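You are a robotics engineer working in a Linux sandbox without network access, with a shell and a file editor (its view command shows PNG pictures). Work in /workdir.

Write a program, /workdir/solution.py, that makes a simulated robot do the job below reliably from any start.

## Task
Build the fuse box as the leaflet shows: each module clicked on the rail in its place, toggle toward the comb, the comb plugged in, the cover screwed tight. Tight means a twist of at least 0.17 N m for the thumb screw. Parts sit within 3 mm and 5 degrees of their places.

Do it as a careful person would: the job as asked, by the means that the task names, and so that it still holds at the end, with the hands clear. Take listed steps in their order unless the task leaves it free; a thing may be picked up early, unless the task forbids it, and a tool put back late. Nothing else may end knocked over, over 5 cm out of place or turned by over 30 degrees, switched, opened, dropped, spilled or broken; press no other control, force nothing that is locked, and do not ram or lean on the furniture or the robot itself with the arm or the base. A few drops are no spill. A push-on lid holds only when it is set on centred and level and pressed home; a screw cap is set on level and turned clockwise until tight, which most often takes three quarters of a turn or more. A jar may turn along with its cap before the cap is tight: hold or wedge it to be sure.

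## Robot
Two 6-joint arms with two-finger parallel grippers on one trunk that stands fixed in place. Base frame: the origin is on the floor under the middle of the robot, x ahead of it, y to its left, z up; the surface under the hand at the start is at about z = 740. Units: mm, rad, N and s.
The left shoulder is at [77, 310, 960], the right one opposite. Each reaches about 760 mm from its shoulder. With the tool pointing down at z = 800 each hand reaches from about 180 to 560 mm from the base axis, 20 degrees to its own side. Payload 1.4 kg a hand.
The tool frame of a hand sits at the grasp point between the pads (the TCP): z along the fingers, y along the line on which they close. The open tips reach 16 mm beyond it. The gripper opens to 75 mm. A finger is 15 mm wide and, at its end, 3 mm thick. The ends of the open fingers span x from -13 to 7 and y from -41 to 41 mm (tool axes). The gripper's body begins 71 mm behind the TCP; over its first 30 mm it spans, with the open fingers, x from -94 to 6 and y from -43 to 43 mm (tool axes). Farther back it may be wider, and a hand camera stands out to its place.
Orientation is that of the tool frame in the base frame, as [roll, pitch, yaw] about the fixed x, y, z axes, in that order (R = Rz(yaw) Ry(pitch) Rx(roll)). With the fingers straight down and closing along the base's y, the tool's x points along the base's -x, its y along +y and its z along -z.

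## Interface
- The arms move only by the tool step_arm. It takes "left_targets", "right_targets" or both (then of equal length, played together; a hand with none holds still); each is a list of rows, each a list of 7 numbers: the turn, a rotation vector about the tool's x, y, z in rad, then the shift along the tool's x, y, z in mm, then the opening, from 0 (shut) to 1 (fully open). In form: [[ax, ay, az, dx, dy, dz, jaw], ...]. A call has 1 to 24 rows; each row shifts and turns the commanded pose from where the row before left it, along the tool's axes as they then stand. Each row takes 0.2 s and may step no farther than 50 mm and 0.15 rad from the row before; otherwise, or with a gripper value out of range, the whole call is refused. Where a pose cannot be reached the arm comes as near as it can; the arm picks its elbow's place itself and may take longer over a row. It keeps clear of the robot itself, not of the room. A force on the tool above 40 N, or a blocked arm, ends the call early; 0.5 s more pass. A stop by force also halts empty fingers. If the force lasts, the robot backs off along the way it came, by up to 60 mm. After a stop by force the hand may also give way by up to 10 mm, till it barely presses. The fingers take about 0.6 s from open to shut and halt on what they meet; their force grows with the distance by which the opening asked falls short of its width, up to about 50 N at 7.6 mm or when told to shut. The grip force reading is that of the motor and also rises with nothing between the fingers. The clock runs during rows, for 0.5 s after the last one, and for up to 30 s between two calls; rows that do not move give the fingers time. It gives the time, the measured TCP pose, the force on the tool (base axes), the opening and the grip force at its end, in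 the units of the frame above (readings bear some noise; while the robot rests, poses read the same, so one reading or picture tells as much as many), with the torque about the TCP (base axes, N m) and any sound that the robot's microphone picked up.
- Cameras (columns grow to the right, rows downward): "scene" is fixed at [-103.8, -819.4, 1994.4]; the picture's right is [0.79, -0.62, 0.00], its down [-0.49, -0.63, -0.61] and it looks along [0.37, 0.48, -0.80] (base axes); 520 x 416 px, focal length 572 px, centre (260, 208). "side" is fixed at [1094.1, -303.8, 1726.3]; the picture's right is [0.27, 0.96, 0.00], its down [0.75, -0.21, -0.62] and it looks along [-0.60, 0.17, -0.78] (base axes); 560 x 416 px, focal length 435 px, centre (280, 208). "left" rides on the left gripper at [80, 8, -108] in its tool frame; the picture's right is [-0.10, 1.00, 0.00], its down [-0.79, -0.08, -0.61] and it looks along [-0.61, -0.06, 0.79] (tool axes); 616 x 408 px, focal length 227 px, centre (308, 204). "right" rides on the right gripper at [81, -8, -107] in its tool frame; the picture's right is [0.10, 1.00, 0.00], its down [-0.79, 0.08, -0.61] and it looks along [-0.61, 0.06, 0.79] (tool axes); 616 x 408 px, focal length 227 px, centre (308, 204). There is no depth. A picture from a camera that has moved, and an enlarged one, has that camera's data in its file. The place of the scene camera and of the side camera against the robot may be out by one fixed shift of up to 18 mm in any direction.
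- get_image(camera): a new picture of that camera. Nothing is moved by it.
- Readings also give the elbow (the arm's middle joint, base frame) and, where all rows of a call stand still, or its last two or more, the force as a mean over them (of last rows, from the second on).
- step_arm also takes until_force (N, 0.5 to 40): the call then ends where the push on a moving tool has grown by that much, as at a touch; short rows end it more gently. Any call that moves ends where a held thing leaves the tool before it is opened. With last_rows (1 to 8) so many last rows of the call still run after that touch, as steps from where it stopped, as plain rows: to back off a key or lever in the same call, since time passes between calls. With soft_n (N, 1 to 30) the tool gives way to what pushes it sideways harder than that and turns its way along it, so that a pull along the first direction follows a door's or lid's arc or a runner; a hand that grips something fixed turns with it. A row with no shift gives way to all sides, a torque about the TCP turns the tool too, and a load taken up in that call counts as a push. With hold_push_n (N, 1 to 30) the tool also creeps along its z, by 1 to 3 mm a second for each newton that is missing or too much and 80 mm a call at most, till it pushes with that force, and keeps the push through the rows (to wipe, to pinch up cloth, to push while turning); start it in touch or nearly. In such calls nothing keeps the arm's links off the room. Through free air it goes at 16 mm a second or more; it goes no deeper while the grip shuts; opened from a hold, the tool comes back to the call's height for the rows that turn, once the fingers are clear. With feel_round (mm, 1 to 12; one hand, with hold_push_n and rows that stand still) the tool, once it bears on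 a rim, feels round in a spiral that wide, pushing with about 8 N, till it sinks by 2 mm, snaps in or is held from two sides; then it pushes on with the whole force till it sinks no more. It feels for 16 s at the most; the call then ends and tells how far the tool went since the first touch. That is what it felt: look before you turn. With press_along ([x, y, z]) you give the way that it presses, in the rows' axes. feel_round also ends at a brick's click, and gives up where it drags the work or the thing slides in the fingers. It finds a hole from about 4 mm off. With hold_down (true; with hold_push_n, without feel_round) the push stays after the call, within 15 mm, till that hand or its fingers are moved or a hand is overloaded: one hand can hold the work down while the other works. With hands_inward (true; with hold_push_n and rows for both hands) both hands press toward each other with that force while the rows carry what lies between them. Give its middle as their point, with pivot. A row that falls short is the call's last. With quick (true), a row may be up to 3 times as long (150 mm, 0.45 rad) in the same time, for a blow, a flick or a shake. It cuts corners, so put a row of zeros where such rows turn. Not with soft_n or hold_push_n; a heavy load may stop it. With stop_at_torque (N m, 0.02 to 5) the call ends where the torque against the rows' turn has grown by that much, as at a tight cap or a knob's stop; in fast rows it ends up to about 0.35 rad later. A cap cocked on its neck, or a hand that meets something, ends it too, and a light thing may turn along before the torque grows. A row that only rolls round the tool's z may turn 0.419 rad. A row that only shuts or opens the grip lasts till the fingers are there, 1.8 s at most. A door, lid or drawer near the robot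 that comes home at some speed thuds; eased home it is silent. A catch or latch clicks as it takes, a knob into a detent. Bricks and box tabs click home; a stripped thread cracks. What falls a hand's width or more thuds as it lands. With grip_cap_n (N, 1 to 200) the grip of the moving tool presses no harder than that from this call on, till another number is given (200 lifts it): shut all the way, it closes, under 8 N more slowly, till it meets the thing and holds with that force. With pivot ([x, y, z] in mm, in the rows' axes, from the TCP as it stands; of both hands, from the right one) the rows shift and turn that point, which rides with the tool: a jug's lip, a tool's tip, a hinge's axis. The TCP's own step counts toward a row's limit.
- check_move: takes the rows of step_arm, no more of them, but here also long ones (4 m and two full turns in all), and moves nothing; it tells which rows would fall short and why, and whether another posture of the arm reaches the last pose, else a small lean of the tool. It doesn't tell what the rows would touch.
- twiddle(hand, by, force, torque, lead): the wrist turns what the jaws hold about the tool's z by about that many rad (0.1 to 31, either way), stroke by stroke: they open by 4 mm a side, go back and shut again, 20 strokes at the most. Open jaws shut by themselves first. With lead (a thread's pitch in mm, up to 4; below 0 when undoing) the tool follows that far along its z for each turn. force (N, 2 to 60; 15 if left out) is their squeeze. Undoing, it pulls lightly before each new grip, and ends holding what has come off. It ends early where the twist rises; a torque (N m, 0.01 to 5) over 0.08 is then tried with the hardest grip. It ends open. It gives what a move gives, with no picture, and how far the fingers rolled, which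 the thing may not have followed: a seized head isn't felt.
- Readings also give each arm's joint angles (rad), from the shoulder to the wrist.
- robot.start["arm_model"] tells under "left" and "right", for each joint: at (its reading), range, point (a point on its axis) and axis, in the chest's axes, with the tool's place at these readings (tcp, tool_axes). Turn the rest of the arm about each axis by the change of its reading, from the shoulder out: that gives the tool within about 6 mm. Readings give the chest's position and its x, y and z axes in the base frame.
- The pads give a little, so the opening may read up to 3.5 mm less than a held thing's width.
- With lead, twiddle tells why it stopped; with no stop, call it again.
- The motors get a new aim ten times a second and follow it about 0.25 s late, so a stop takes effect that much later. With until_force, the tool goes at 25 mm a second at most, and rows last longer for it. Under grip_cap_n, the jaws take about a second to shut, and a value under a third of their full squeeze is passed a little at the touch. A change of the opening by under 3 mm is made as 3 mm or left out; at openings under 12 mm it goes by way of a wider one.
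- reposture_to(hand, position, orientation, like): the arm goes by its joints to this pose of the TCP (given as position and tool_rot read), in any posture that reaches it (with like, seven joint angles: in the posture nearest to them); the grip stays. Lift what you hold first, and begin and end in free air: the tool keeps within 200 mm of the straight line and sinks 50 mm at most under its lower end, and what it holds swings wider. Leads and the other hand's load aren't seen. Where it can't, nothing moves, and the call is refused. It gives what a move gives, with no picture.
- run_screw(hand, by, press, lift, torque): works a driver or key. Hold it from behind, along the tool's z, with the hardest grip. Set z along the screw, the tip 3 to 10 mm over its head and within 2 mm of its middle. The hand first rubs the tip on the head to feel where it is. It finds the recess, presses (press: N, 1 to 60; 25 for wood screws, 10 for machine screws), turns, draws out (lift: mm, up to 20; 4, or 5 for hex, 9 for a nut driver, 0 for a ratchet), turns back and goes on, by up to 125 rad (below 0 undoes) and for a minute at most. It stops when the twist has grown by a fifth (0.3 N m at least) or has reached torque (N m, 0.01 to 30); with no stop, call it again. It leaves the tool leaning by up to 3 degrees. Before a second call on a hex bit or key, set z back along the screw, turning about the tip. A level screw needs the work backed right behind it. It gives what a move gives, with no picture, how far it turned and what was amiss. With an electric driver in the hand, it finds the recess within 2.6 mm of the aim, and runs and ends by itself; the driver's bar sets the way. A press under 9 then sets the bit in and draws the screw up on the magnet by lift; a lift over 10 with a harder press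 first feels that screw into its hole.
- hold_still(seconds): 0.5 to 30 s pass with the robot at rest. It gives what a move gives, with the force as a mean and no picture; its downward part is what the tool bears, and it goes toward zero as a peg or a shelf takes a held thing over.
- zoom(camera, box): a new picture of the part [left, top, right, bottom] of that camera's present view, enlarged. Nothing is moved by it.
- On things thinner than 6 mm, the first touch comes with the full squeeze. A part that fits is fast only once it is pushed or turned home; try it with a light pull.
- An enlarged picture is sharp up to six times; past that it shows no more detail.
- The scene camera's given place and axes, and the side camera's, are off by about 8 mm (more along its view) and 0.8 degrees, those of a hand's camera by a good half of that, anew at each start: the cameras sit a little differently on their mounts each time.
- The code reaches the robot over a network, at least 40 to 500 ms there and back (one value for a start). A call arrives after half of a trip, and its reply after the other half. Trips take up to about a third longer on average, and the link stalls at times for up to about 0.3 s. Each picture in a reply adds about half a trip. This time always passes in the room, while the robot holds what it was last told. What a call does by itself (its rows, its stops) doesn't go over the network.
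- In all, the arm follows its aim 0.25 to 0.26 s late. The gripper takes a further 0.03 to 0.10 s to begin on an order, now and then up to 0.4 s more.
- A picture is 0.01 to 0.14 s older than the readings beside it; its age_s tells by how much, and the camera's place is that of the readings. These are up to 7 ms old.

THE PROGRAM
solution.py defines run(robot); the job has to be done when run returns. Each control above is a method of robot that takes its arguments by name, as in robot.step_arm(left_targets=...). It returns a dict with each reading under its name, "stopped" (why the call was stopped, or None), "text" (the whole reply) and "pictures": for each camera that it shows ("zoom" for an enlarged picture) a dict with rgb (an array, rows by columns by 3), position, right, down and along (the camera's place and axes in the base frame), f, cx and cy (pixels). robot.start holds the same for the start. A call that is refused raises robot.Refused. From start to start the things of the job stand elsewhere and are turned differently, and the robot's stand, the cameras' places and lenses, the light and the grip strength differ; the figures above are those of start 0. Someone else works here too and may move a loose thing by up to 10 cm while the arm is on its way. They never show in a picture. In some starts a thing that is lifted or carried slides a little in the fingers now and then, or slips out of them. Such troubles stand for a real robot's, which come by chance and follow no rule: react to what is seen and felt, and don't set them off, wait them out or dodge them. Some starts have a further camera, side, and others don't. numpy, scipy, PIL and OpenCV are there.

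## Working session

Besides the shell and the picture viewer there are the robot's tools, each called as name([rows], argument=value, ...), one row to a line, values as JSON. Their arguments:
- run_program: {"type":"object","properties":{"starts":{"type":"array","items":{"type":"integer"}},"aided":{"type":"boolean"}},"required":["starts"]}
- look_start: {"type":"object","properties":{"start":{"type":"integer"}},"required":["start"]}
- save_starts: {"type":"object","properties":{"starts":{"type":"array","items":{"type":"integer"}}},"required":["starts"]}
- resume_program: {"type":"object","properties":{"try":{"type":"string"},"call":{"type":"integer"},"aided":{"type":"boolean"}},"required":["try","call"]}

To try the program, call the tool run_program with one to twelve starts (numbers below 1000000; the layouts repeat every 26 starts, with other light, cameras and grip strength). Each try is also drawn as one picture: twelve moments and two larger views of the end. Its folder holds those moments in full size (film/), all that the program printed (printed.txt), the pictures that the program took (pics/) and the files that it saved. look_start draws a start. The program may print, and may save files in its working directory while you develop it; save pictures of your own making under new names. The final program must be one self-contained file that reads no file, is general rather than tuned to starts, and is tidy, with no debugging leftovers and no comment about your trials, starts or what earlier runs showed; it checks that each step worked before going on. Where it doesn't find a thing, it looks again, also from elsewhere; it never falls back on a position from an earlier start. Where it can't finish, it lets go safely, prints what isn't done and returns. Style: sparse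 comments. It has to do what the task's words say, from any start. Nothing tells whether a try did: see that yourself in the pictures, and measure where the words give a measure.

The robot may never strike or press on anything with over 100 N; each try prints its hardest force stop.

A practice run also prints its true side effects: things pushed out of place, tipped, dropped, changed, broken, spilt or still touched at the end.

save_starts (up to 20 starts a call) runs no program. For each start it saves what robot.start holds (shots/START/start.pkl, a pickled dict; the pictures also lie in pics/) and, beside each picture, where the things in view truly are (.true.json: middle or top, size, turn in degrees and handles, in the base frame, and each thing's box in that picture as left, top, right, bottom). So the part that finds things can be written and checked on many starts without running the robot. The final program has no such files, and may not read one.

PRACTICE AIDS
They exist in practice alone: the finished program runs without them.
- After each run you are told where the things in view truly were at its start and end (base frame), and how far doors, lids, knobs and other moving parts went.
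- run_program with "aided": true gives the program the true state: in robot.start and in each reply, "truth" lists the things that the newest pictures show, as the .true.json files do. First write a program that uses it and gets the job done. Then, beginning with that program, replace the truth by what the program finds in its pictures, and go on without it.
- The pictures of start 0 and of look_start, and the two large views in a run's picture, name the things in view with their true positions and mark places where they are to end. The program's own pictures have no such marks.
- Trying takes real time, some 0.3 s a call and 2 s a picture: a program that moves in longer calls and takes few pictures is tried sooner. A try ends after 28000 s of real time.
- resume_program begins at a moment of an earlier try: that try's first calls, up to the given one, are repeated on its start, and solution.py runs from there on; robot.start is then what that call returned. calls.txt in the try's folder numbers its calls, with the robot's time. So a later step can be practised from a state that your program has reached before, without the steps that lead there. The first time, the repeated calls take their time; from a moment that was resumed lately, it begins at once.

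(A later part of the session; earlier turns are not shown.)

```bash
cd /workdir/w/src; cat g_plan.py
```

```text
from f_scene import *

# ---------------------------------------------------------------- grasps

class Grasps:
    """The ways to pinch a shape, as tool poses in its frame.

    A pinch is a point, the closing axis, the width, the depths of the fingertips beyond the point,
    a cost, and whether the part can be fitted in that grip."""

    def __init__(self, shape, pinches, side=1.5):
        rows, part = [], [(shape, np.eye(4))]
        for point, axis, width, depths, cost, fitting in pinches:
            axis = unit(axis)
            first = unit(np.cross(axis, np.cross(-Z, axis))) if abs(axis[2]) < 0.9 else Y
            for k, flip, (rank, depth) in itertools.product(range(24), (1, -1), enumerate(depths)):
                G = tool_pose(point, rot(axis * k * 15 * DEG) @ first, flip * axis) @ shift(-side, 0, depth - 16)
                if (clearance([(fingers(width + 1.5), G)], part, 2) > -0.3 and clearance([(HAND, G)], part, 6) > 5
                        and clearance([(fingers(min(75, width + 8)), G)], part, 2) > 0.5):
                    rows.append((G, point, width, cost + 0.7 * rank, fitting))
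        self.G, self.point, self.width, self.cost, self.fitting = (np.array(column) for column in zip(*rows))
        self._crowded = {}

    def crowded(self, taker):
        """A quick test of which grasps are in the way of a second hand."""
        if taker not in self._crowded:
            M = inv(self.G[taker]) @ self.G
            out = M[:, 2, 2] > 0.6
            for k in np.flatnonzero(~out):
                tips, body = apply(M[k], fingers(self.width[k], self.width[k] + 8).skin), apply(M[k], HAND.skin[::2])
                out[k] = (fingers(self.width[taker], self.width[taker] + 12).distance(tips, 4).min() < 3
                          or HAND.distance(np.vstack([tips, body]), 25).min() < 24.9)
            self._crowded[taker] = out
        return self._crowded[taker]


def module_pinches(width):
    high = (-11, 11) if width > 30 else ()
    return ([((0, 0, 63), Y, 44.8, (8,), 0, True), ((0, 0, 38), X, width, (10,), 0.5, False), ((0, 0, 58), X, width, (10,), 1, False)]
            + [((x, 0, z), Y, 44.8, (5,), 1.5, False) for x in high for z in (62, 68)]
            + [((x, y, 25), Z, SHOULDER, (5,), 2, False) for x in high or (0,) for y in (-32, 32, -37, 37)])


PINCHES = {
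    MODULE: module_pinches(35.4),
    COMB: [((0, -10.9, 18), Y, 6.6, (4.5, 2), 0, True), ((0, -10.9, 20), Y, 6.6, (1.5,), 2.5, False), ((0, -4.5, 13.5), (0, 0.65, -0.76), 29, (7,), 4, False)]
    + [((x, -10.9, 18), Y, 6.6, (4.5, 2), 2, False) for x in (-25, 25, -48, 48)]
    + [((x, 0, 6.1), Z, 11.8, (6, 4), 1 + abs(x) / 36, False) for x in PITCH * np.arange(-3, 4)],
    COVER: [((x, y, 63.5), Y, 6.2, (6, 4), abs(y) / 20 + abs(x) / 8, True) for x in (0, -25, 25) for y in RIBS_Y],
    SCREW: [(p, rot(Z * deg * DEG) @ Y, width, depths, cost, cost == 0) for deg in range(0, 180, 30)
            for p, width, depths, cost in (((0, 0, 24), 24.4, (4,), 0), ((0, 0, 7), 4.4, (6,), 3))],
    **{shape: module_pinches(17.5) for shape in BREAKERS.values()},
    **{shape: [((x, 0, 21), Y, 11.9, (8, 4), abs(x) / 20, x == 0) for x in (0, -24, 24)]
       + [((x, 0, 14), Z, 28, (2.5,), 1 + abs(x) / 20, False) for x in (0, -24, 24)]
       + [((0, 0, 7), Y, 11.9, (7,), 2, False), ((0, 0, 21), X, 70, (7,), 9, False)] for shape in BARS.values()},
}


Step = collections.namedtuple("Step", "arm pinch tool end kind")


def tilt_of(tools):
    return np.degrees(np.arccos(np.clip(-tools[..., 2, 2], -1, 1)))


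# ---------------------------------------------------------------- planning

class Planner:
    """Plans the arms' ways, and the chain of grasps that takes a part to its place."""

    REGRASP, HANDOVER, BACK = 8.0, 14.0, 45.0
    SITES = list(itertools.product(range(270, 560, 30), range(-480, 481, 30)))
    AIR = [tool_pose((350, 0, 990), d, rot(unit(d) * deg * DEG) @ unit(np.cross(d, (0.3, 0.5, 0.8))))
           for d in np.array(list(itertools.product((-1, 0, 1), repeat=3)), float) if d.any() for deg in range(0, 360, 30)]

    def __init__(self, scene):
        self.scene, self.arms, self.tables = scene, scene.arms, {}
        self.random = np.random.default_rng(1)

    def grasps(self, thing):
        shape = BREAKERS["red"] if thing in self.scene.breakers else BARS["blue"] if thing in self.scene.bars else thing.shape
        if shape not in self.tables:
            self.tables[shape] = Grasps(shape, PINCHES[shape], 0 if shape is SCREW else 1.5)
        return self.tables[shape]

    @staticmethod
    def limbs(arm, q):
        points, axes, T = arm.kin.chain(q)
        down = rot(axes[1] * q[1:4].sum()) @ -Z
        return [(HAND, T), (FOREARM, tool_pose(points[2], points[3] - points[2], axes[1])), (WRIST, tool_pose(points[3], down, axes[1]))]

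    def obstacles(self, arm, without=(), alone=False):
        other = self.arms[arm is self.arms[0]]
        fixed = self.scene.solids([*without, arm.part]) + [(BACKDROP, np.eye(4))]
        return fixed if alone else fixed + self.limbs(other, other.q) + [(fingers(other.width), other.T)]

    @staticmethod
    def above(bodies):
        return min(apply(T, shape.corners)[:, 2].min() for shape, T in bodies) - TABLE

    def fits(self, arm, T, width, obstacles, wider=16, own=None):
        """The cost of the tightness of a grasp, on its way in and with the fingers open or shut."""
        least, jaw = 6.0, self.opening(T, width, wider, own)
        for back in (0, 18, self.BACK) if jaw else ():
            limbs = self.limbs(arm, arm.kin.reach(T @ shift(z=-back), arm.offset))
            tips = [(fingers(jaw if back else width, jaw), limbs[0][1])]
            least = min(least, clearance(limbs, obstacles, 12) - 5, clearance(tips, obstacles, 6))
            if least < 1.2:
                break
        return 0.5 * (6 - least) if jaw and least >= 1.2 else np.inf

    @staticmethod
    def opening(T, width, wider=16, own=None):
        """How far the fingers open to pass over a part, or None if they cannot."""
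        for jaw in np.minimum(75, width + wider + np.array([0, 8, 18])):
            if own is None or all(clearance([(fingers(jaw), T @ shift(z=-d))], [own], 3) > min(2, (75 - width) / 3) for d in (0, 10)):
                return float(jaw)
        return None

    def strain(self, arm, tools, level=None):
        """The cost of tool poses by reach, and by the room that they leave above the ground."""
        inside = arm.kin.inverse(tools, arm.offset)[1]
        cost = np.where(inside > 0.025, 4 * np.maximum(0, 1 - inside / 0.25) ** 2, np.inf)
        if level is not None:
            tips, body = (np.min(tools[..., 2, :3] @ s.corners.T, axis=-1) + tools[..., 2, 3] - level for s in (fingers(30), HAND))
            cost = np.where((tips > 1.2) & (body > 5), cost + np.maximum(0, 25 - body) / 8 + np.maximum(0, 4 - tips) / 2, np.inf)
        return cost

    def crowd(self, thing, keep_clear):
        """What a part must not be set down on or near. The cover may rest on a board."""
        return self.scene.solids([thing] + self.scene.boards * (thing is self.scene.cover)) + list(keep_clear or ())

    def stands(self, thing, keep_clear):
        """Poses in which a part may be set down: the roomiest places on either side, in all turns."""
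        scene, shape, others = self.scene, thing.shape, self.crowd(thing, keep_clear)
        radius = np.sort(shape.high - shape.low)[1:].mean() / 2
        points = np.array([(x, y, z) for x, y in self.SITES for z in (TABLE + 6, TABLE + 42)])
        room = np.min([s.distance(apply(inv(T), points), radius + 90) for s, T, _ in others], axis=0).reshape(-1, 2).min(axis=1)
        merit = np.where(room > radius + 14, room - 0.25 * np.abs(points[::2, 0] - 340) - 0.05 * np.abs(points[::2, 1]), -np.inf)
        sites, out = [], []
        for k in np.argsort(-merit)[:np.isfinite(merit).sum()]:
            near = [q for q in sites if (q[1] > 0) == (points[2 * k, 1] > 0)]
            if len(near) < 2 + 2 * (shape is COVER) and all(np.linalg.norm(points[2 * k] - q) > 70 for q in near):
                sites.append(points[2 * k])
        rests = [R for R in thing.rests[:1 if shape is COMB else 3] if abs(R[2]).max() > 0.99 and (R[2, 2] > -0.5 or shape is SCREW)]
        for p, R, deg in itertools.product(sites, rests, range(0, 20 if shape is SCREW else 360, 20)):
            T = thing.resting(rot(Z * deg * DEG) @ R, p)
            T[2, 3] += scene.ground(apply(T, shape.skin)).max() - TABLE
            if clearance([(shape, T)], others, 15) > 14 and clearance([(shape, shift(z=2) @ T)], scene.solids(scene.parts), 2) > 0:
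                out.append(T)
        return out

    def approaches(self, arm, thing, table):
        """Tool poses for each grasp of a resting part, square to it or askew, with their costs."""
        out = unit((thing.middle - arm.kin.points[0]) * [1, 1, 0])
        skews = np.array([pose(R=rot(np.cross(out, Z) * lean * DEG) @ rot(Z * yaw * DEG))
                          for lean in (0, 6, 12, 19, 26, 34) for yaw in (0, -12, 12, -25, 25)])
        square, points = thing.T @ table.G, apply(thing.T, table.point)
        tools = skews @ square[:, None]
        tools[..., :3, 3] += points[:, None] - np.einsum("vij,gj->gvi", skews[:, :3, :3], points)
        askew = np.degrees(np.arccos(np.clip(np.sum(tools[..., :3, 1] * square[:, None, :3, 1], axis=-1), -1, 1)))
        turned = np.degrees(np.arccos(np.clip((np.trace(skews, axis1=1, axis2=2) - 2) / 2, -1, 1)))
        cost = askew * (0.35 + table.width[:, None] / 30 + (thing.shape is SCREW)) + 0.15 * turned + (tilt_of(tools) / 35) ** 2
        return tools, cost + self.strain(arm, tools, self.scene.ground(thing.middle[None])[0] - 0.5)

    def chain(self, thing, keep_clear=None, shunned=(), without=()):
        """The cheapest series of Steps that takes a part to its place in the box, or with keep_clear
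        to anywhere on the table away from those shapes. None if there is none."""
        table, anywhere = self.grasps(thing), keep_clear is not None
        holder = next((arm for arm in self.arms if arm.part is thing), None)
        G = table.G.copy()
        if holder:
            G[holder.pinch] = inv(holder.grasp)
        else:
            self.scene.put_on_ground(thing)
        goals = [] if anywhere else [self.scene.box.T @ thing.goal @ S for S in thing.spins[:2]]
        stands = self.stands(thing, keep_clear)
        air = [T @ shift(*-thing.shape.middle) for T in self.AIR[::12 if thing.shape is SCREW else 1]]
        poses, kind = np.array(goals + stands + air), np.repeat(["fit", "stand", "air"], [len(goals), len(stands), len(air)])
        obstacles = self.obstacles(self.arms[0], [thing, *without], alone=True)
        cost = np.empty((2, len(G), len(poses)), np.float32)
        for (a, arm), (p, T) in itertools.product(enumerate(self.arms), enumerate(poses)):
            tools = T @ G
            if kind[p] == "air":
                cost[a, :, p] = np.where(tools[:, 1, 2] * arm.sign < 0.05, self.strain(arm, tools, TRUNK.solids[0].corners[:, 2].max()), np.inf)
            elif kind[p] == "stand":
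                cost[a, :, p] = (tilt_of(tools) / 35) ** 2 + self.strain(arm, tools, TABLE)
            else:
                upright = table.fitting & (tilt_of(tools) < (10 if thing.shape is SCREW else 50))
                cost[a, :, p] = np.where(upright, (tilt_of(tools) / 12) ** 2 + 3 * self.strain(arm, tools), np.inf)
                for g in np.flatnonzero(np.isfinite(cost[a, :, p])):
                    cost[a, g, p] += self.fits(arm, tools[g], table.width[g], obstacles, 9)
        if holder:
            picks, entry = None, np.full((2, len(G), 1), np.inf)
            entry[self.arms.index(holder), holder.pinch] = 0
        else:
            picks, entry = map(np.array, zip(*(self.approaches(arm, thing, table) for arm in self.arms)))
            for arm, g in shunned:
                entry[self.arms.index(arm), g] += 12
        checked, banned = set(), np.zeros((len(G), len(G)), bool)
        for _ in range(120):
            value, choices = self.values(table, cost, kind, banned, anywhere)
            for _ in range(600):
                total = entry + (value + table.cost)[..., None]
                a, g, v = np.unravel_index(total.argmin(), total.shape)
                if not np.isfinite(total[a, g, v]):
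                    return None
                if holder or (a, g, -1 - v) in checked:
                    break
                checked.add((a, g, -1 - v))
                entry[a, g, v] += self.fits(self.arms[a], picks[a, g, v], table.width[g], obstacles, own=(thing.shape, thing.T))
            else:
                return None
            steps, sound, pick = [], True, None if holder else picks[a, g, v]
            for p, b, h in choices(a, g):
                arm, T = self.arms[a], poses[p]
                steps.append(Step(arm, g, pick, T, kind[p]))
                for c, k in [(a, g), (b, h)][:1 + (h >= 0)] if kind[p] == "stand" else []:
                    if (c, k, p) not in checked:
                        checked.add((c, k, p))
                        extra = self.fits(self.arms[c], T @ G[k], table.width[k], obstacles)
                        cost[c, k, p] += extra
                        if extra > 1.5:
                            cost[c][:, np.linalg.norm(poses[:, :2, 3] - T[:2, 3], axis=1) < 60] += 0.15
                            sound = False
                if kind[p] == "air" and self.clash(G[g], table.width[g], G[h], table.width[h]):
                    banned[g, h], sound = True, False
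                elif kind[p] == "air" and not self.can_meet(arm, T @ G[g], T @ G[h], obstacles):
                    cost[a, g, p], sound = np.inf, False
                a, g, pick = b, h, T @ G[h]
            if sound:
                return steps
        return None

    @staticmethod
    def clash(A, width, B, second_width):
        """Whether a second hand cannot come to a part beside the first."""
        first = [(fingers(width, width + 8), A)]
        second = [(fingers(second_width, second_width + 12), B @ shift(z=-d)) for d in (0, 20)]
        return (clearance([(HAND, A)], second + [(HAND, B)]) < 24.9 or clearance(first, [(HAND, B)]) < 24.9
                or clearance(first, second, 4) < 3)

    def can_meet(self, giver, A, B, obstacles):
        taker, first = self.arms[giver is self.arms[0]], self.limbs(giver, giver.kin.inverse(A)[0])
        for back in (0, 60):
            q, inside = taker.kin.inverse(B @ shift(z=-back), taker.offset)
            second = self.limbs(taker, q)
            if inside < 0.02 or clearance(first, second) < 22 or clearance(first + second, obstacles) < 20:
                return False
        return giver.kin.inverse(A @ shift(z=-45), giver.offset)[1] > 0.02

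    def values(self, table, cost, kind, banned, anywhere):
        """Works back from the goal: what it costs to go on from each grasp of each arm, and the choices on the way."""
        stand, air = np.flatnonzero(kind == "stand"), np.flatnonzero(kind == "air")
        ends, count = stand if anywhere else np.flatnonzero(kind == "fit"), len(table.G)
        value, choice = np.full((2, count), np.inf), np.full((2, count, 3), -1)
        levels, on_table = [], cost[:, :, stand]

        def offer(a, total, poses, arms, grasps):
            if len(poses):
                best = total.argmin(axis=1)
                better = total[np.arange(count), best] < value[a] - 1e-3
                value[a, better] = total[better, best[better]]
                choice[a, better] = np.column_stack(np.broadcast_arrays(poses, arms, grasps))[best[better]]

        for a in (0, 1):
            offer(a, cost[a][:, ends], ends, -1, -1)
        for _ in range(3):
            levels.append(choice.copy())
            fresh = (value + table.cost).astype(np.float32)
            onward = (on_table + fresh[..., None]).reshape(2 * count, len(stand))
            for a in (0, 1):
                offer(a, on_table[a] + onward.min(axis=0) + self.REGRASP, stand, *np.divmod(onward.argmin(axis=0), count))
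                for h in np.argsort(fresh[1 - a])[:min(10, np.isfinite(fresh[1 - a]).sum())]:
                    usable = air[np.isfinite(cost[1 - a, h, air])]
                    total = cost[a][:, usable] + (cost[1 - a, h, usable] + fresh[1 - a, h] + self.HANDOVER)
                    total[table.crowded(h) | banned[:, h]] = np.inf
                    offer(a, total, usable, 1 - a, h)

        def choices(a, g):
            for level in [choice] + levels[::-1]:
                if g >= 0:
                    p, a, g = level[a, g]
                    yield p, a, g
        return value, choices

    def room(self, arm, q, obstacles):
        bodies = self.limbs(arm, q)
        T = bodies[0][1]
        bodies += [(fingers(max(arm.width, arm.jaw)), T)] + ([(arm.part.shape, T @ arm.grasp)] if arm.part else [])
        return min(self.above(bodies), clearance(bodies, obstacles, 60))

    def route(self, arm, goal):
        """Joint angles, row by row, of a free way to the given ones."""
        start, obstacles = arm.q, self.obstacles(arm)
        ends = [(q, min(self.room(arm, q, obstacles), 18) - 2.5) for q in (start, goal)]
        levers = np.array([700, 700, 480, 300, 250, 150]) + (140 if arm.part is self.scene.cover else 0)

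        def advance(a, b):
            """How far the straight way from a to b is free, as a share of it."""
            t, done, length = 0.0, 0.0, np.linalg.norm((b - a) * levers) + 1e-6
            while done < 1:
                q = a + t * (b - a)
                spare = self.room(arm, q, obstacles) - min([18] + [least + 0.08 * np.linalg.norm((q - e) * levers) for e, least in ends])
                if spare < 0:
                    break
                done, t = t, min(1.0, t + (spare + 8) / length)
            return done

        def moved(q, up, back=0.0):
            return arm.kin.reach(shift(z=up) @ arm.kin.forward(q) @ shift(z=-back), arm.offset)

        def rows(corners):
            return [q for a, b in zip(corners, corners[1:]) for q in eased(a, b, levers)]

        for lifts in ((0, 0), (0, 60), (60, 0), (60, 60), (0, 130), (130, 60), (60, 130), (130, 130)):
            corners = [start] + [moved(q, mm) for q, mm in zip((start, goal), lifts) if mm] + [goal]
            if all(advance(a, b) == 1 for a, b in zip(corners, corners[1:])):
                return rows(corners)
        trees = [[start]], [[goal]]
        for k in range(240):
            own, other = trees[k % 2], trees[1 - k % 2]
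            target = moved(own[self.random.integers(len(own))][-1], self.random.uniform(0, 120), self.random.uniform(0, 90))
            target = arm.kin.clamp(target + self.random.normal(0, 0.35 * self.random.random(), 6) - arm.offset) + arm.offset
            for tree in (own, other):
                branch = min(tree, key=lambda b: np.linalg.norm((b[-1] - target) * levers))
                share = advance(branch[-1], target)
                target = branch[-1] + (share if share == 1 else 0.8 * share) * (target - branch[-1])
                if share < 0.1:
                    break
                tree.append(branch + [target])
            else:
                if share == 1:
                    rest, corners = trees[0][-1][1:] + trees[1][-1][-2::-1], [start]
                    while rest:
                        far = next(i for i in range(len(rest) - 1, -1, -1) if i == 0 or advance(corners[-1], rest[i]) == 1)
                        corners, rest = corners + [rest[far]], rest[far + 1:]
                    return rows(corners)
        return None


def eased(a, b, levers):
    steps = int(max(np.linalg.norm((b - a) * levers) / 40, np.abs(b - a).max() / 0.085)) + 2
    return [a + (b - a) * (0.5 * t + 0.25 - 0.25 * math.cos(math.pi * t)) for t in np.arange(1, steps + 1) / steps]
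```

```bash
cd /workdir/w/src; cat h_job.py
```

```text
from g_plan import *

# ---------------------------------------------------------------- moving parts about

class Handler:
    """Finds parts, and picks them up, sets them down and passes them from hand to hand."""

    GRIP = 48.0
    SCANS = ((-25, 270, 1000, 0, 45), (-5, 310, 1090, 20, 45), (30, 410, 1030, 15, 45), (-5, 380, 1040, 15, -45))
    MORE_SCANS = ((35, 300, 1030, 0, -30), (-45, 330, 1040, 10, -40), (-30, 450, 1020, 25, 0), (10, 470, 1020, 25, 0), (0, 220, 1030, 0, 0))

    def __init__(self, robot):
        self.scene = Scene(robot)
        self.planner = Planner(self.scene)
        self.arms = self.scene.arms

    def other(self, arm):
        return self.arms[arm is self.arms[0]]

    def holder(self, thing):
        return next((arm for arm in self.arms if arm.part is thing), None)

    def check_hold(self, arm):
        if arm.part and arm.width < arm.held_width - 2.5:
            thing, arm.part.T = arm.part, arm.T @ arm.grasp
            arm.part, thing.lost = None, True
            raise Trouble(f"the {thing.name} slipped out of the fingers")

    def travel(self, arm, T, jaw=None, exact=False):
        arm.jaw = arm.jaw if jaw is None else jaw
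        path = self.planner.route(arm, arm.kin.reach(T, arm.offset))
        if path is None:
            raise Trouble("found no free way")
        stop = arm.follow(path)
        self.check_hold(arm)
        if stop:
            raise Trouble("the arm was stopped on its way")
        if exact:
            arm.resync(arm.aim)

    def slide(self, arm, T, mm=12.0):
        stop = arm.slide(T, mm)
        self.check_hold(arm)
        if stop:
            raise Trouble("the arm was stopped")

    def creep(self, arm, T, mm=5.0):
        """A straight move close to things, in legs too short for the hand to press hard on one."""
        start = arm.T
        legs = math.ceil(gap(start, T)[0] / 17 + 1e-6)
        for k in range(1, legs + 1):
            leg = blend(start, T, k / legs)
            self.slide(arm, leg, mm)
            way = unit(T[:3, 3] - start[:3, 3])
            behind = arm.kin.forward(arm.kin.reach(leg, arm.offset))[:3, 3] - arm.T[:3, 3]
            if behind @ way > 9:
                print("blocked", behind, arm.force)
                arm.slide(shift(*-12 * way) @ arm.T, mm)
                raise Trouble("something was in the way")

    def park(self, arm):
        T = pointing((240, arm.sign * 480, 1020), arm.sign * 45, 5, 0)
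        if gap(arm.T, T)[0] > 40:
            self.travel(arm, T)

    @staticmethod
    def vantage(arm, point, roll, distance, tilt=0):
        """A tool pose from which the hand camera looks at a point."""
        for tilt in range(tilt, 60, 2):
            T = pointing((0, 0, 0), heading(point - arm.kin.points[0]) / DEG, tilt, roll * arm.sign)
            T[:3, 3] = point - T[:3, :3] @ (unit((-0.35, 0, 1)) * distance + arm.mount[:3, 3])
            if arm.kin.inverse(T, arm.offset)[1] > 0.1:
                return T
        return pointing(arm.kin.points[0] + 260 * unit((point - arm.kin.points[0]) * [1, 1, 0]) + 110 * Z,
                        heading(point - arm.kin.points[0]) / DEG, 0, roll * arm.sign)

    def scans(self, places, arms=None):
        views = []
        for arm in arms or self.arms:
            self.park(self.other(arm))
            for facing, r, z, tilt, roll in places:
                p = arm.kin.points[0] * [1, 1, 0] + rot(Z * facing * arm.sign * DEG) @ (r, 0, z)
                self.travel(arm, pointing(p, facing * arm.sign, tilt, roll * arm.sign), 10)
                views.append(arm.scan())
        return views

    def survey(self):
        scene = self.scene
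        for arm in self.arms:
            arm.resync(arm.motors)
            arm.find_mount()
        views, close = self.scans(self.SCANS), []
        scene.detect_box(views)
        if scene.box.T is None:
            views += self.scans(self.MORE_SCANS)
            scene.detect_box(views)
        if scene.box.T is None:
            raise Trouble("the box was not found")
        for arm in self.arms[::-1]:
            self.park(self.other(arm))
            for roll, distance, tilt in ((-60, 280, 15), (0, 460, 20), (55, 280, 22)):
                self.travel(arm, self.vantage(arm, scene.box.middle, roll, distance, tilt))
                close.append(arm.look(apply(scene.box.T, BOX.corners), 45))
        scene.calibrate(close + views)
        scene.balance(close + views)
        scene.detect_all(views)
        if any(thing.T is None for thing in scene.parts):
            views += self.scans(self.MORE_SCANS)
            scene.calibrate(views)
            scene.detect_all(views)

    def find(self, thing):
        """Looks for a part around where it last was, and then everywhere."""
        scene, views = self.scene, []
        if thing.T is not None:
            near, thing.T = np.array([*thing.middle[:2], TABLE + 15]), None
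            arm = self.arms[int(near[1] < 0)]
            self.park(self.other(arm))
            for roll, distance in ((0, 340), (65, 330), (-65, 330)):
                self.travel(arm, self.vantage(arm, near, roll, distance), 10)
                views.append(arm.scan())
                thing.T = None
                if scene.detect(views, thing) > 0.38:
                    break
        for places in (self.SCANS, self.MORE_SCANS):
            if thing.T is None:
                views += self.scans(places)
                scene.detect(views, thing)
        if thing.T is None:
            raise Trouble(f"the {thing.name} was not found")
        thing.lost = False

    def view_of(self, arm, thing, border=12.0):
        return arm.look(apply(self.scene.place_of(thing), thing.shape.corners), border, 1.6 if thing.shape is SCREW else 4)

    def pick(self, thing, step):
        """Picks a part up. Returns False, with the part untouched, where it does not lie as the step assumed."""
        scene, arm, table = self.scene, step.arm, self.planner.grasps(thing)
        planned, G, width = thing.T, inv(thing.T) @ step.tool, table.width[step.pinch]
        self.park(self.other(arm))
        self.travel(arm, step.tool @ shift(z=-75), self.planner.opening(step.tool, width, 16, (thing.shape, thing.T)), True)
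        for border, mm, back in ((35, 25, 30), (12, 5, 26)):
            if scene.track(self.view_of(arm, thing, border), thing, mm) < 0.3:
                self.slide(arm, shift(z=40) @ arm.T @ shift(z=-20))
                self.find(thing)
                return False
            thing.T = min((thing.T @ S for S in thing.spins), key=lambda T: gap(T, planned)[1])
            if thing.shape is SCREW:
                thing.T[:3, :3] = swing(planned[:3, 2], thing.T[:3, 2]) @ planned[:3, :3]
            far, angle = gap(thing.T @ G, step.tool)
            if far > 14 or angle > 12 * DEG:
                return False
            if border > 12:
                self.slide(arm, thing.T @ G @ shift(z=-back))
        goal = arm.kin.forward(arm.kin.reach(thing.T @ G, arm.offset))
        fine = min(1.2, (arm.jaw - width) / 7)
        arm.settle(goal @ shift(z=-26), fine, 3, 1.5)
        self.creep(arm, goal @ shift(z=-10), 6)
        arm.settle(goal @ shift(z=-10), fine, 2, 1.5, tries=2)
        self.creep(arm, goal, 4)
        arm.settle(goal, 1.2, 1.2, 1.5, tries=2)
        print("at grasp", pose_error(goal, arm.T) * [1, 1, 1, 57, 57, 57])
        self.close(arm, thing, step.pinch, thing.T)
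        self.slide(arm, shift(z=15) @ arm.T, 5)
        self.slide(arm, shift(z=45) @ arm.T)
        self.see_grip(arm)
        return True

    def close(self, arm, thing, pinch, T):
        """Shuts the fingers on a part at a pose, and takes the part to have lined up with them."""
        table, jaw = self.planner.grasps(thing), arm.jaw
        if arm.grip(0, grip_cap_n=self.GRIP):
            arm.grip(0)
        print("closed", thing.name, arm.width, "of", table.width[pinch])
        if not max(0.8, table.width[pinch] - 4.5) < arm.width < table.width[pinch] + 7:
            arm.grip(jaw)
            self.slide(arm, arm.T @ shift(z=-45))
            raise Trouble(f"the fingers missed the {thing.name}")
        M, point = inv(arm.T) @ T, table.point[pinch]
        M = turn(rotvec(swing(M[:3, :3] @ table.G[pinch, :3, 1], Y)), apply(M, point)) @ M
        arm.part, arm.pinch, arm.held_width, arm.grasp = thing, pinch, arm.width, shift(y=-apply(M, point)[1]) @ M

    def see_grip(self, arm):
        """Looks at the held part. Returns False if it proves to be the other way round."""
        thing, view = arm.part, self.view_of(arm, arm.part, 15)
        self.scene.see_held(view)
        if not thing.is_reversed(view, arm.T @ arm.grasp):
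            return True
        arm.grasp = arm.grasp @ thing.twin
        table = self.planner.grasps(thing)
        off = np.array([gap(G, inv(arm.grasp)) for G in table.G]) @ (1, 60)
        arm.pinch = int(np.argmin(off + 10 * np.abs(table.width - table.width[arm.pinch])))
        self.scene.see_held(view)
        return False

    def lower(self, arm, goal, beyond, point=(0, 0, 0)):
        """Goes down to a tool pose and on until something bears the hand. Returns how far above the pose that is."""
        arm.settle(shift(z=7) @ goal, 0.8, 2, 1, point, tries=3)
        for depth in np.arange(0, beyond + 1, 3.5):
            arm.follow(arm.line(shift(z=-depth) @ goal, 2.5, start=shift(z=min(7, 3.5 - depth) if depth else 7) @ goal), free=False)
            height = apply(arm.T, point)[2] - apply(goal, point)[2]
            if height > 3.5 - depth:
                break
        return height

    def release(self, arm, wider=14.0, back=45.0):
        thing = arm.part
        arm.relax()
        thing.T, arm.part = arm.T @ arm.grasp, None
        arm.grip(min(75, self.planner.grasps(thing).width[arm.pinch] + wider))
        arm.send([arm.aim], still=1)
        self.slide(arm, arm.T @ shift(z=-18), 5)
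        self.slide(arm, arm.T @ shift(z=18 - back))

    def set_down(self, step):
        arm, thing = step.arm, step.arm.part
        self.park(self.other(arm))
        self.travel(arm, shift(z=35) @ step.end @ inv(arm.grasp), exact=True)
        if not self.see_grip(arm):
            return False
        goal = step.end @ inv(arm.grasp)
        self.creep(arm, shift(z=9) @ goal, 8)
        print("set down", thing.name, round(self.lower(arm, goal, 18), 1), pose_error(goal, arm.T) * [1, 1, 1, 57, 57, 57])
        self.release(arm)
        if self.scene.track(self.view_of(arm, thing, 30), thing, 10) < 0.3:
            self.find(thing)
        return True

    def hand_over(self, step, after):
        scene, giver, taker, thing = self.scene, step.arm, after.arm, step.arm.part
        table = self.planner.grasps(thing)
        self.park(taker)
        self.travel(giver, step.end @ inv(giver.grasp))
        if not self.see_grip(giver):
            return
        T, G = giver.T @ giver.grasp, table.G[after.pinch]
        self.travel(taker, T @ G @ shift(z=-65), min(75, table.width[after.pinch] + 14), True)
        for mm, back in ((14, 28), (4, 24)):
            score, T = scene.see_offered(taker.look(apply(T, thing.shape.corners), mm + 10), giver, T, mm)
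            if score < 0.25:
                self.slide(taker, taker.T @ shift(z=-40))
                raise Trouble(f"the {thing.name} was not seen in the other hand")
            self.slide(taker, T @ G @ shift(z=-back), 8)
        taker.settle(T @ G @ shift(z=-24), 1, 1, 1.2)
        self.creep(taker, T @ G, 4)
        taker.settle(T @ G, 0.8, 0.8, 1.2, tries=3)
        self.close(taker, thing, after.pinch, T)
        self.release(giver, 8)
        self.check_hold(taker)
        self.see_grip(taker)
        self.park(giver)

    def unblock(self, thing):
        """Moves away a part that leaves no room to take hold of another."""
        near = [(clearance([(t.shape, t.T)], [(thing.shape, thing.T)], 130), k, t) for k, t in enumerate(self.scene.parts)
                if t is not thing and t.T is not None and not t.seated]
        near = [t for room, _, t in sorted(near) if room < 130]
        zone = [(Shape([block(110, 110, (-60, 200), "any")]), pose(thing.middle), 0)]
        for blockers in [[t] for t in near[:4]] + [near[:k] for k in range(2, len(near) + 1)]:
            if self.planner.chain(thing, None, (), blockers):
                for blocker in blockers:
                    if self.planner.chain(blocker, zone):
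                        return self.bring(blocker, zone)
        raise Trouble(f"found no way to handle the {thing.name}")

    def bring(self, thing, keep_clear=None):
        """Gets a part into a grip in which it can be fitted, or sets it down out of the way. Returns the last step."""
        for _ in range(12):
            if (thing.T is None or thing.lost) and not self.holder(thing):
                self.find(thing)
            steps = self.planner.chain(thing, keep_clear, thing.shunned)
            print("chain", thing.name, steps and [f"{s.arm.name} {self.planner.grasps(thing).width[s.pinch]} {s.kind}" for s in steps])
            if steps is None and self.holder(thing):
                raise Trouble(f"found no way to go on with the {thing.name}")
            if steps is None:
                self.unblock(thing)
                continue
            step = steps[0]
            if not self.holder(thing):
                thing.shunned.append((step.arm, step.pinch))
                self.pick(thing, step)
                thing.shunned.pop()
            elif step.kind == "air":
                self.hand_over(step, steps[1])
            elif step.kind == "fit":
                return step
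            elif self.set_down(step) and len(steps) == 1:
                return step
        raise Trouble(f"could not get a good grip on the {thing.name}")


# ---------------------------------------------------------------- bringing the box within reach

class Mover(Handler):
    WALL = np.array([0, -83.5, 35.0])
    station = None

    def corridor(self, station):
        return [(BOX, blend(self.scene.box.T, station, t), 0) for t in np.linspace(0.15, 1, 8)]

    def blockers(self, station):
        return [t for t in self.scene.things[1:] if t.T is not None and not t.seated
                and clearance([(t.shape, t.T)], self.corridor(station)) < (8 if t in self.scene.boards else 12)]

    def choose_station(self):
        """The place for the box within reach of both hands that needs the least cleared away."""
        def cost(station):
            blockers = self.blockers(station)
            return (sum(100 if t in self.scene.boards else 3 if t in self.scene.screws else 2 for t in blockers)
                    + abs(station[1, 3] - 20) / 25 + abs(station[0, 3] - 335) / 15)
        return min((pose((x, y, TABLE), rot(-Z * math.pi / 2)) for x in (335, 350, 365) for y in range(-40, 71, 10)), key=cost)

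    def hold_on_box(self, station):
        """An arm and a grasp on the box's near wall, and the way that it can draw the box."""
        planner, box = self.planner, self.scene.box
        obstacles = planner.obstacles(self.arms[0], [box], alone=True)
        for share in (1.0, 0.75, 0.5, 0.3):
            way, options = [blend(box.T, station, t) for t in np.linspace(0, share, 5)], []
            for arm, tilt, lean, flip in itertools.product(self.arms, range(-45, 46, 5), (0, 5, 10, 15, 20), (1, -1)):
                G = turn(Y * tilt * DEG, self.WALL) @ turn(X * lean * DEG, self.WALL) @ tool_pose(self.WALL + 9 * Z, -Z, Y * flip)
                options.append((planner.strain(arm, np.array(way) @ G, TABLE + 17).max() + abs(tilt) / 30 + lean / 6, arm, G))
            for cost, arm, G in sorted(options, key=lambda o: o[0]):
                if cost < np.inf and all(planner.fits(arm, T @ G, 3, obstacles, 24) < np.inf for T in way[::-1]):
                    return arm, G, way
        raise Trouble("found no way to take hold of the box")

    def drag_box(self, station):
        scene, box = self.scene, self.scene.box
        arm, G, way = self.hold_on_box(station)
        self.park(self.other(arm))
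        self.travel(arm, box.T @ G @ shift(z=-70), 27)
        seen = scene.see_box(arm.look(), 12)
        if seen is None or gap(seen, way[0])[0] > 20:
            return
        self.slide(arm, seen @ G @ shift(z=-25))
        arm.settle(seen @ G @ shift(z=-25), 2, 3, 2)
        self.creep(arm, seen @ G, 6)
        arm.grip(0, grip_cap_n=35)
        print("box wall", arm.width)
        for T in way[1:]:
            if arm.follow(arm.line(T @ G, 15), free=False):
                break
        box.T = levelled(arm.T @ inv(G))
        scene.calibration.forget_box()
        arm.relax()
        arm.grip(27)
        self.slide(arm, arm.T @ shift(z=-40))
        self.slide(arm, shift(z=70) @ arm.T, 20)
        scene.see_box(arm.look(), 25)

    def station_box(self):
        """Draws the box to where the hands can work on it from straight above."""
        scene = self.scene
        if self.station is not None and gap(scene.box.T, self.station)[0] < 40 and gap(scene.box.T, self.station)[1] < 12 * DEG:
            return
        station = self.station = self.choose_station()
        for _ in range(12):
            far, angle = gap(scene.box.T, station)
            print("box at", scene.box.T[:2, 3], heading(scene.box.T[:3, 0]) / DEG, "station", station[:2, 3])
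            if far < 20 and angle < 6 * DEG:
                return
            blockers = [t for t in self.blockers(station) if t in scene.parts]
            if blockers:
                self.bring(blockers[0], self.corridor(station))
            else:
                self.drag_box(station)
        raise Trouble("the box could not be drawn near")
```

```bash
cd /workdir/w/src; cat i_build.py
```

```text
from h_job import *

# ---------------------------------------------------------------- the job

class Job(Mover):
    PUSHES = (8, 13, 18, 22, 26, 30)

    def sight(self, arm):
        """Looks at the held part and its place. Returns the tool pose that would put it there."""
        scene, thing = self.scene, arm.part
        wide = arm.look()
        B = scene.see_box(wide)
        if B is None:
            raise Trouble("the box was not seen")
        shown = thing.shape.corners if thing is not scene.cover else WINDOW
        view = arm.look(np.vstack([apply(T, shown) for T in (B @ thing.goal, arm.T @ arm.grasp)]), 14,
                        1.8 if thing.shape is SCREW else 3.0)
        scene.see_held(view)
        seen = Guess(scene.box.T, 2.0, 0.3, apply(thing.goal, thing.shape.middle))
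        seen.T = B
        fit([(v, scene.assembly, seen, scene.loose(1.0)) for v in (wide, view)], 2)
        snap(view, [(scene.assembly, seen.T, scene.loose(1.0))], "sight")
        goal = seen.T @ thing.goal
        if thing.shape is SCREW:
            held = arm.T @ arm.grasp
            goal[:3, :3] = swing(held[:3, 2], goal[:3, 2]) @ held[:3, :3]
        return min((goal @ S @ inv(arm.grasp) for S in thing.spins), key=lambda T: gap(T, arm.T)[1])

    @staticmethod
    def miss(arm, goal):
        """Where the held part is against its place: shift and turn in base axes."""
        return pose_error(arm.T @ arm.grasp, goal @ arm.grasp)

    def align(self, arm, goal, height, aside=(0, 0, 0), tolerance=0.6, arc=0.0):
        """Brings the held part to a height over its place, by sight. Returns the tool pose that puts it there."""
        lift = arm.arc(arc) @ shift(z=height) @ shift(*self.scene.box.T[:3, :3] @ aside)
        deg = min(0.6, 50 / arm.part.shape.radius) if arm.part.shape is not SCREW else 1.5
        for _ in range(4):
            arm.settle(lift @ goal, tolerance, 1.0, deg, arm.grasp[:3, 3], tries=4)
            self.check_hold(arm)
            goal = self.sight(arm)
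            miss = self.miss(arm, lift @ goal)
            print("aligned", height, miss * [1, 1, 1, 57, 57, 57])
            if np.abs(miss[:2]).max() < 1.6 * tolerance and miss[2] > -3 and np.abs(miss[3:]).max() < 1.7 * deg * DEG:
                break
        if np.abs(miss[:3]).max() > 4.5:
            raise Trouble(f"the {arm.part.name} could not be lined up with its place")
        return goal

    def approach(self, step, height, aside=(0, 0, 0)):
        arm = step.arm
        self.park(self.other(arm))
        self.travel(arm, shift(z=height + 30) @ step.end @ inv(arm.grasp), exact=True)
        if not self.see_grip(arm):
            raise Trouble(f"the {arm.part.name} is held the wrong way round")
        goal = self.sight(arm)
        above = shift(z=height + 1) @ shift(*self.scene.box.T[:3, :3] @ aside) @ goal
        if np.linalg.norm((above - arm.T)[:2, 3]) > 30:
            raise Trouble("the box has been moved")
        if gap(shift(z=29) @ above, arm.T)[0] > 7:
            self.slide(arm, shift(z=29) @ above, 8)
        self.creep(arm, above, 8)
        return goal

    def feed(self, arm, goal, rim, bottom=-3.0):
        """Lowers the held part in short steps until it is borne. Returns its height over its place."""
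        wanted = self.miss(arm, goal)[2]
        while wanted > bottom:
            wanted -= 2.5
            arm.follow(arm.line(shift(z=wanted) @ goal, 3), free=wanted > rim)
            self.check_hold(arm)
            print("  feed", wanted, self.miss(arm, goal) * [1, 1, 1, 57, 57, 57], arm.force)
            if self.miss(arm, goal)[2] > wanted + 5:
                break
        return self.miss(arm, goal)[2]

    def press(self, arm, goal, forces):
        """Pushes down ever harder until something clicks. Returns whether it did."""
        base, arm.heard = arm.aim, ""
        for force in forces:
            stop = arm.push(-force * Z, base)
            print("  press", force, self.miss(arm, goal) * [1, 1, 1, 57, 57, 57], arm.force)
            if stop or arm.heard:
                break
        if not stop:
            arm.send([base])
        return bool(arm.heard)

    def enter(self, arm, goal, rim, depth, ways=(Y, -Y, X, -X)):
        """Gets the held part past the rim of its place, down to a depth. Where it stays on the rim, tries beside."""
        for aside in [0 * Y, 0 * Y] + [mm * way for mm in (0.8, 1.5) for way in ways]:
            goal = self.align(arm, goal, rim, aside, 0.5, 3.0)
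            arm.dip(5.5)
            print("  dip", aside, self.miss(arm, goal) * [1, 1, 1, 57, 57, 57], arm.force)
            if self.feed(arm, goal, rim) < depth:
                return goal
            self.press(arm, goal, (3, 6))
            goal = self.sight(arm)
            print("  stuck", self.miss(arm, goal) * [1, 1, 1, 57, 57, 57])
            if self.miss(arm, goal)[2] < depth:
                return goal
            self.slide(arm, shift(z=rim + 4) @ goal, 3)
        raise Trouble(f"the {arm.part.name} would not go into its place")

    def inspect(self, arm, thing, mm=2.2):
        """Checks by sight that a part sits in its place, and counts it as fitted if so."""
        scene = self.scene
        scene.seat(thing, False)
        wide = arm.look()
        B = scene.see_box(wide)
        if B is None:
            raise Trouble("the box was not seen")
        others = scene.loose(1.0, [thing]) + [(scene.assembly, B, 0.0)]
        view = arm.look(apply(B @ thing.goal, thing.shape.corners), 25, 1.6 if thing.shape is SCREW else 3)
        found = []
        for T in (B @ thing.goal, thing.T):
            guess = Guess(T, 3, 2, thing.shape.middle)
            fit([(view, thing.shape, guess, others)], 4)
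            found.append((agreement(view, thing.shape, guess.T, others)[0], guess.T))
        score, T = max(found, key=lambda f: f[0])
        off = min((pose_error(T @ shift(*thing.shape.middle), B @ thing.goal @ S @ shift(*thing.shape.middle)) for S in thing.spins),
                  key=lambda e: np.linalg.norm(e[3:]))
        print("inspect", thing.name, score, off * [1, 1, 1, 57, 57, 57])
        snap(view, [(thing.shape, T, others)], "inspect")
        thing.T = T
        if score < 0.25 or np.linalg.norm(off[:3]) > mm or np.linalg.norm(off[3:5 if thing.shape is SCREW else 6]) > 4 * DEG:
            raise Trouble(f"the {thing.name} does not sit in its place")
        scene.seat(thing)

    def fit_bar(self, step):
        arm, thing, rim = step.arm, step.arm.part, SOCKET_TOP - FLOOR
        goal = self.enter(arm, self.approach(step, rim + 4), rim, 4)
        self.press(arm, goal, (5, 10))
        self.release(arm, 8)
        self.inspect(arm, thing, 2.8)

    def fit_module(self, step):
        """Comes down a little clear of the neighbour, closes up to it and clicks the module on the rail."""
        arm, thing, rim = step.arm, step.arm.part, RAIL_TOP - SEAT
        if thing is self.scene.module:
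            goal = self.approach(step, 26, 2.5 * X)
        else:
            goal = self.align(arm, self.approach(step, 85, 3 * X), 83, 3 * X, 1.0)
            self.creep(arm, shift(z=26) @ shift(*2.5 * self.scene.box.T[:3, 0]) @ goal, 6)
        goal = self.align(arm, goal, 25)
        self.creep(arm, shift(z=rim + 5) @ goal, 3)
        for _ in range(3):
            goal = self.enter(arm, goal, rim, 4, (Y, -Y))
            if self.press(arm, goal, self.PUSHES):
                self.release(arm, 8)
                return self.inspect(arm, thing)
            self.slide(arm, shift(z=rim + 4) @ goal, 3)
        raise Trouble(f"the {thing.name} did not click on the rail")

    def fit_comb(self, step):
        arm, thing = step.arm, step.arm.part
        goal = self.enter(arm, self.approach(step, PIN + 5), PIN, PIN - 2.5)
        print("click", self.press(arm, goal, self.PUSHES))
        goal = self.sight(arm)
        print("comb at", self.miss(arm, goal) * [1, 1, 1, 57, 57, 57])
        self.release(arm, 8)
        self.inspect(arm, thing)

    def fit_cover(self, step):
        arm, thing, rim = step.arm, step.arm.part, 5.7
        goal = self.align(arm, self.approach(step, 56), 56, tolerance=1.5)
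        self.creep(arm, shift(z=19) @ goal, 6)
        goal = self.align(arm, goal, 18, tolerance=1.0)
        goal = self.enter(arm, goal, rim, 3)
        self.release(arm, 8, 70)
        self.inspect(arm, thing)

    def fit_screw(self, step):
        arm, thing = step.arm, step.arm.part
        rim = SHAFT if self.scene.cover.seated else SHAFT - 3
        goal = self.enter(arm, self.approach(step, rim + 6), rim, rim - 2.5)
        print("screw at", self.miss(arm, self.sight(arm)) * [1, 1, 1, 57, 57, 57])
        for k in range(4):
            arm.relax()
            arm.read(arm.robot.twiddle(hand=arm.name, by=12.6, force=15, torque=0.22, lead=0.7))
            arm.jaw, arm.part = arm.width, None
            arm.resync(arm.motors)
            thing.T = self.scene.box.T @ thing.goal @ shift(z=4)
            try:
                self.inspect(arm, thing)
            except Trouble as why:
                print(why)

    def back_off(self, arm):
        """Draws a hand out from among things: a held part straight up, empty fingers back first."""
        arm.resync(arm.motors)
        arm.relax()
        for k in range(8):
            if self.planner.room(arm, arm.q, self.planner.obstacles(arm)) > 16:
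                break
            try:
                self.creep(arm, shift(z=16) @ arm.T if arm.part or k > 1 else arm.T @ shift(z=-16))
            except Trouble:
                if arm.part:
                    self.release(arm, 8)

    def find_box(self):
        """Makes sure of where the box stands."""
        scene = self.scene
        arm = next(arm for arm in self.arms if not arm.part)
        self.park(self.other(arm))
        self.travel(arm, self.vantage(arm, scene.box.middle, 0, 380))
        if scene.see_box(arm.look(), 25) is None:
            views, last = self.scans(self.SCANS, [arm]), scene.box.T
            scene.box.T = None
            scene.detect_box(views)
            if scene.box.T is None:
                scene.box.T = last
                raise Trouble("the box was not found")
            scene.calibration.forget_box()
            scene.calibrate(views)

    def install(self, thing):
        scene = self.scene
        step = self.bring(thing)
        if thing in scene.bars:
            self.fit_bar(step)
        elif thing in scene.screws:
            self.fit_screw(step)
        elif thing is scene.comb:
            self.fit_comb(step)
        elif thing is scene.cover:
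            self.fit_cover(step)
        else:
            self.fit_module(step)

    def build(self):
        """Fits the parts in the leaflet's order, and tries again after a mishap."""
        shaken = False
        for thing in self.scene.parts:
            for _ in range(5):
                if thing.seated:
                    break
                try:
                    if shaken:
                        for arm in self.arms:
                            self.back_off(arm)
                        self.find_box()
                    shaken = False
                    if not self.holder(thing):
                        self.station_box()
                    self.install(thing)
                except Trouble as why:
                    print(f"TROUBLE Trying again: {why}.")
                    shaken = True
            if not thing.seated:
                raise Trouble(f"the {thing.name} could not be fitted")
```

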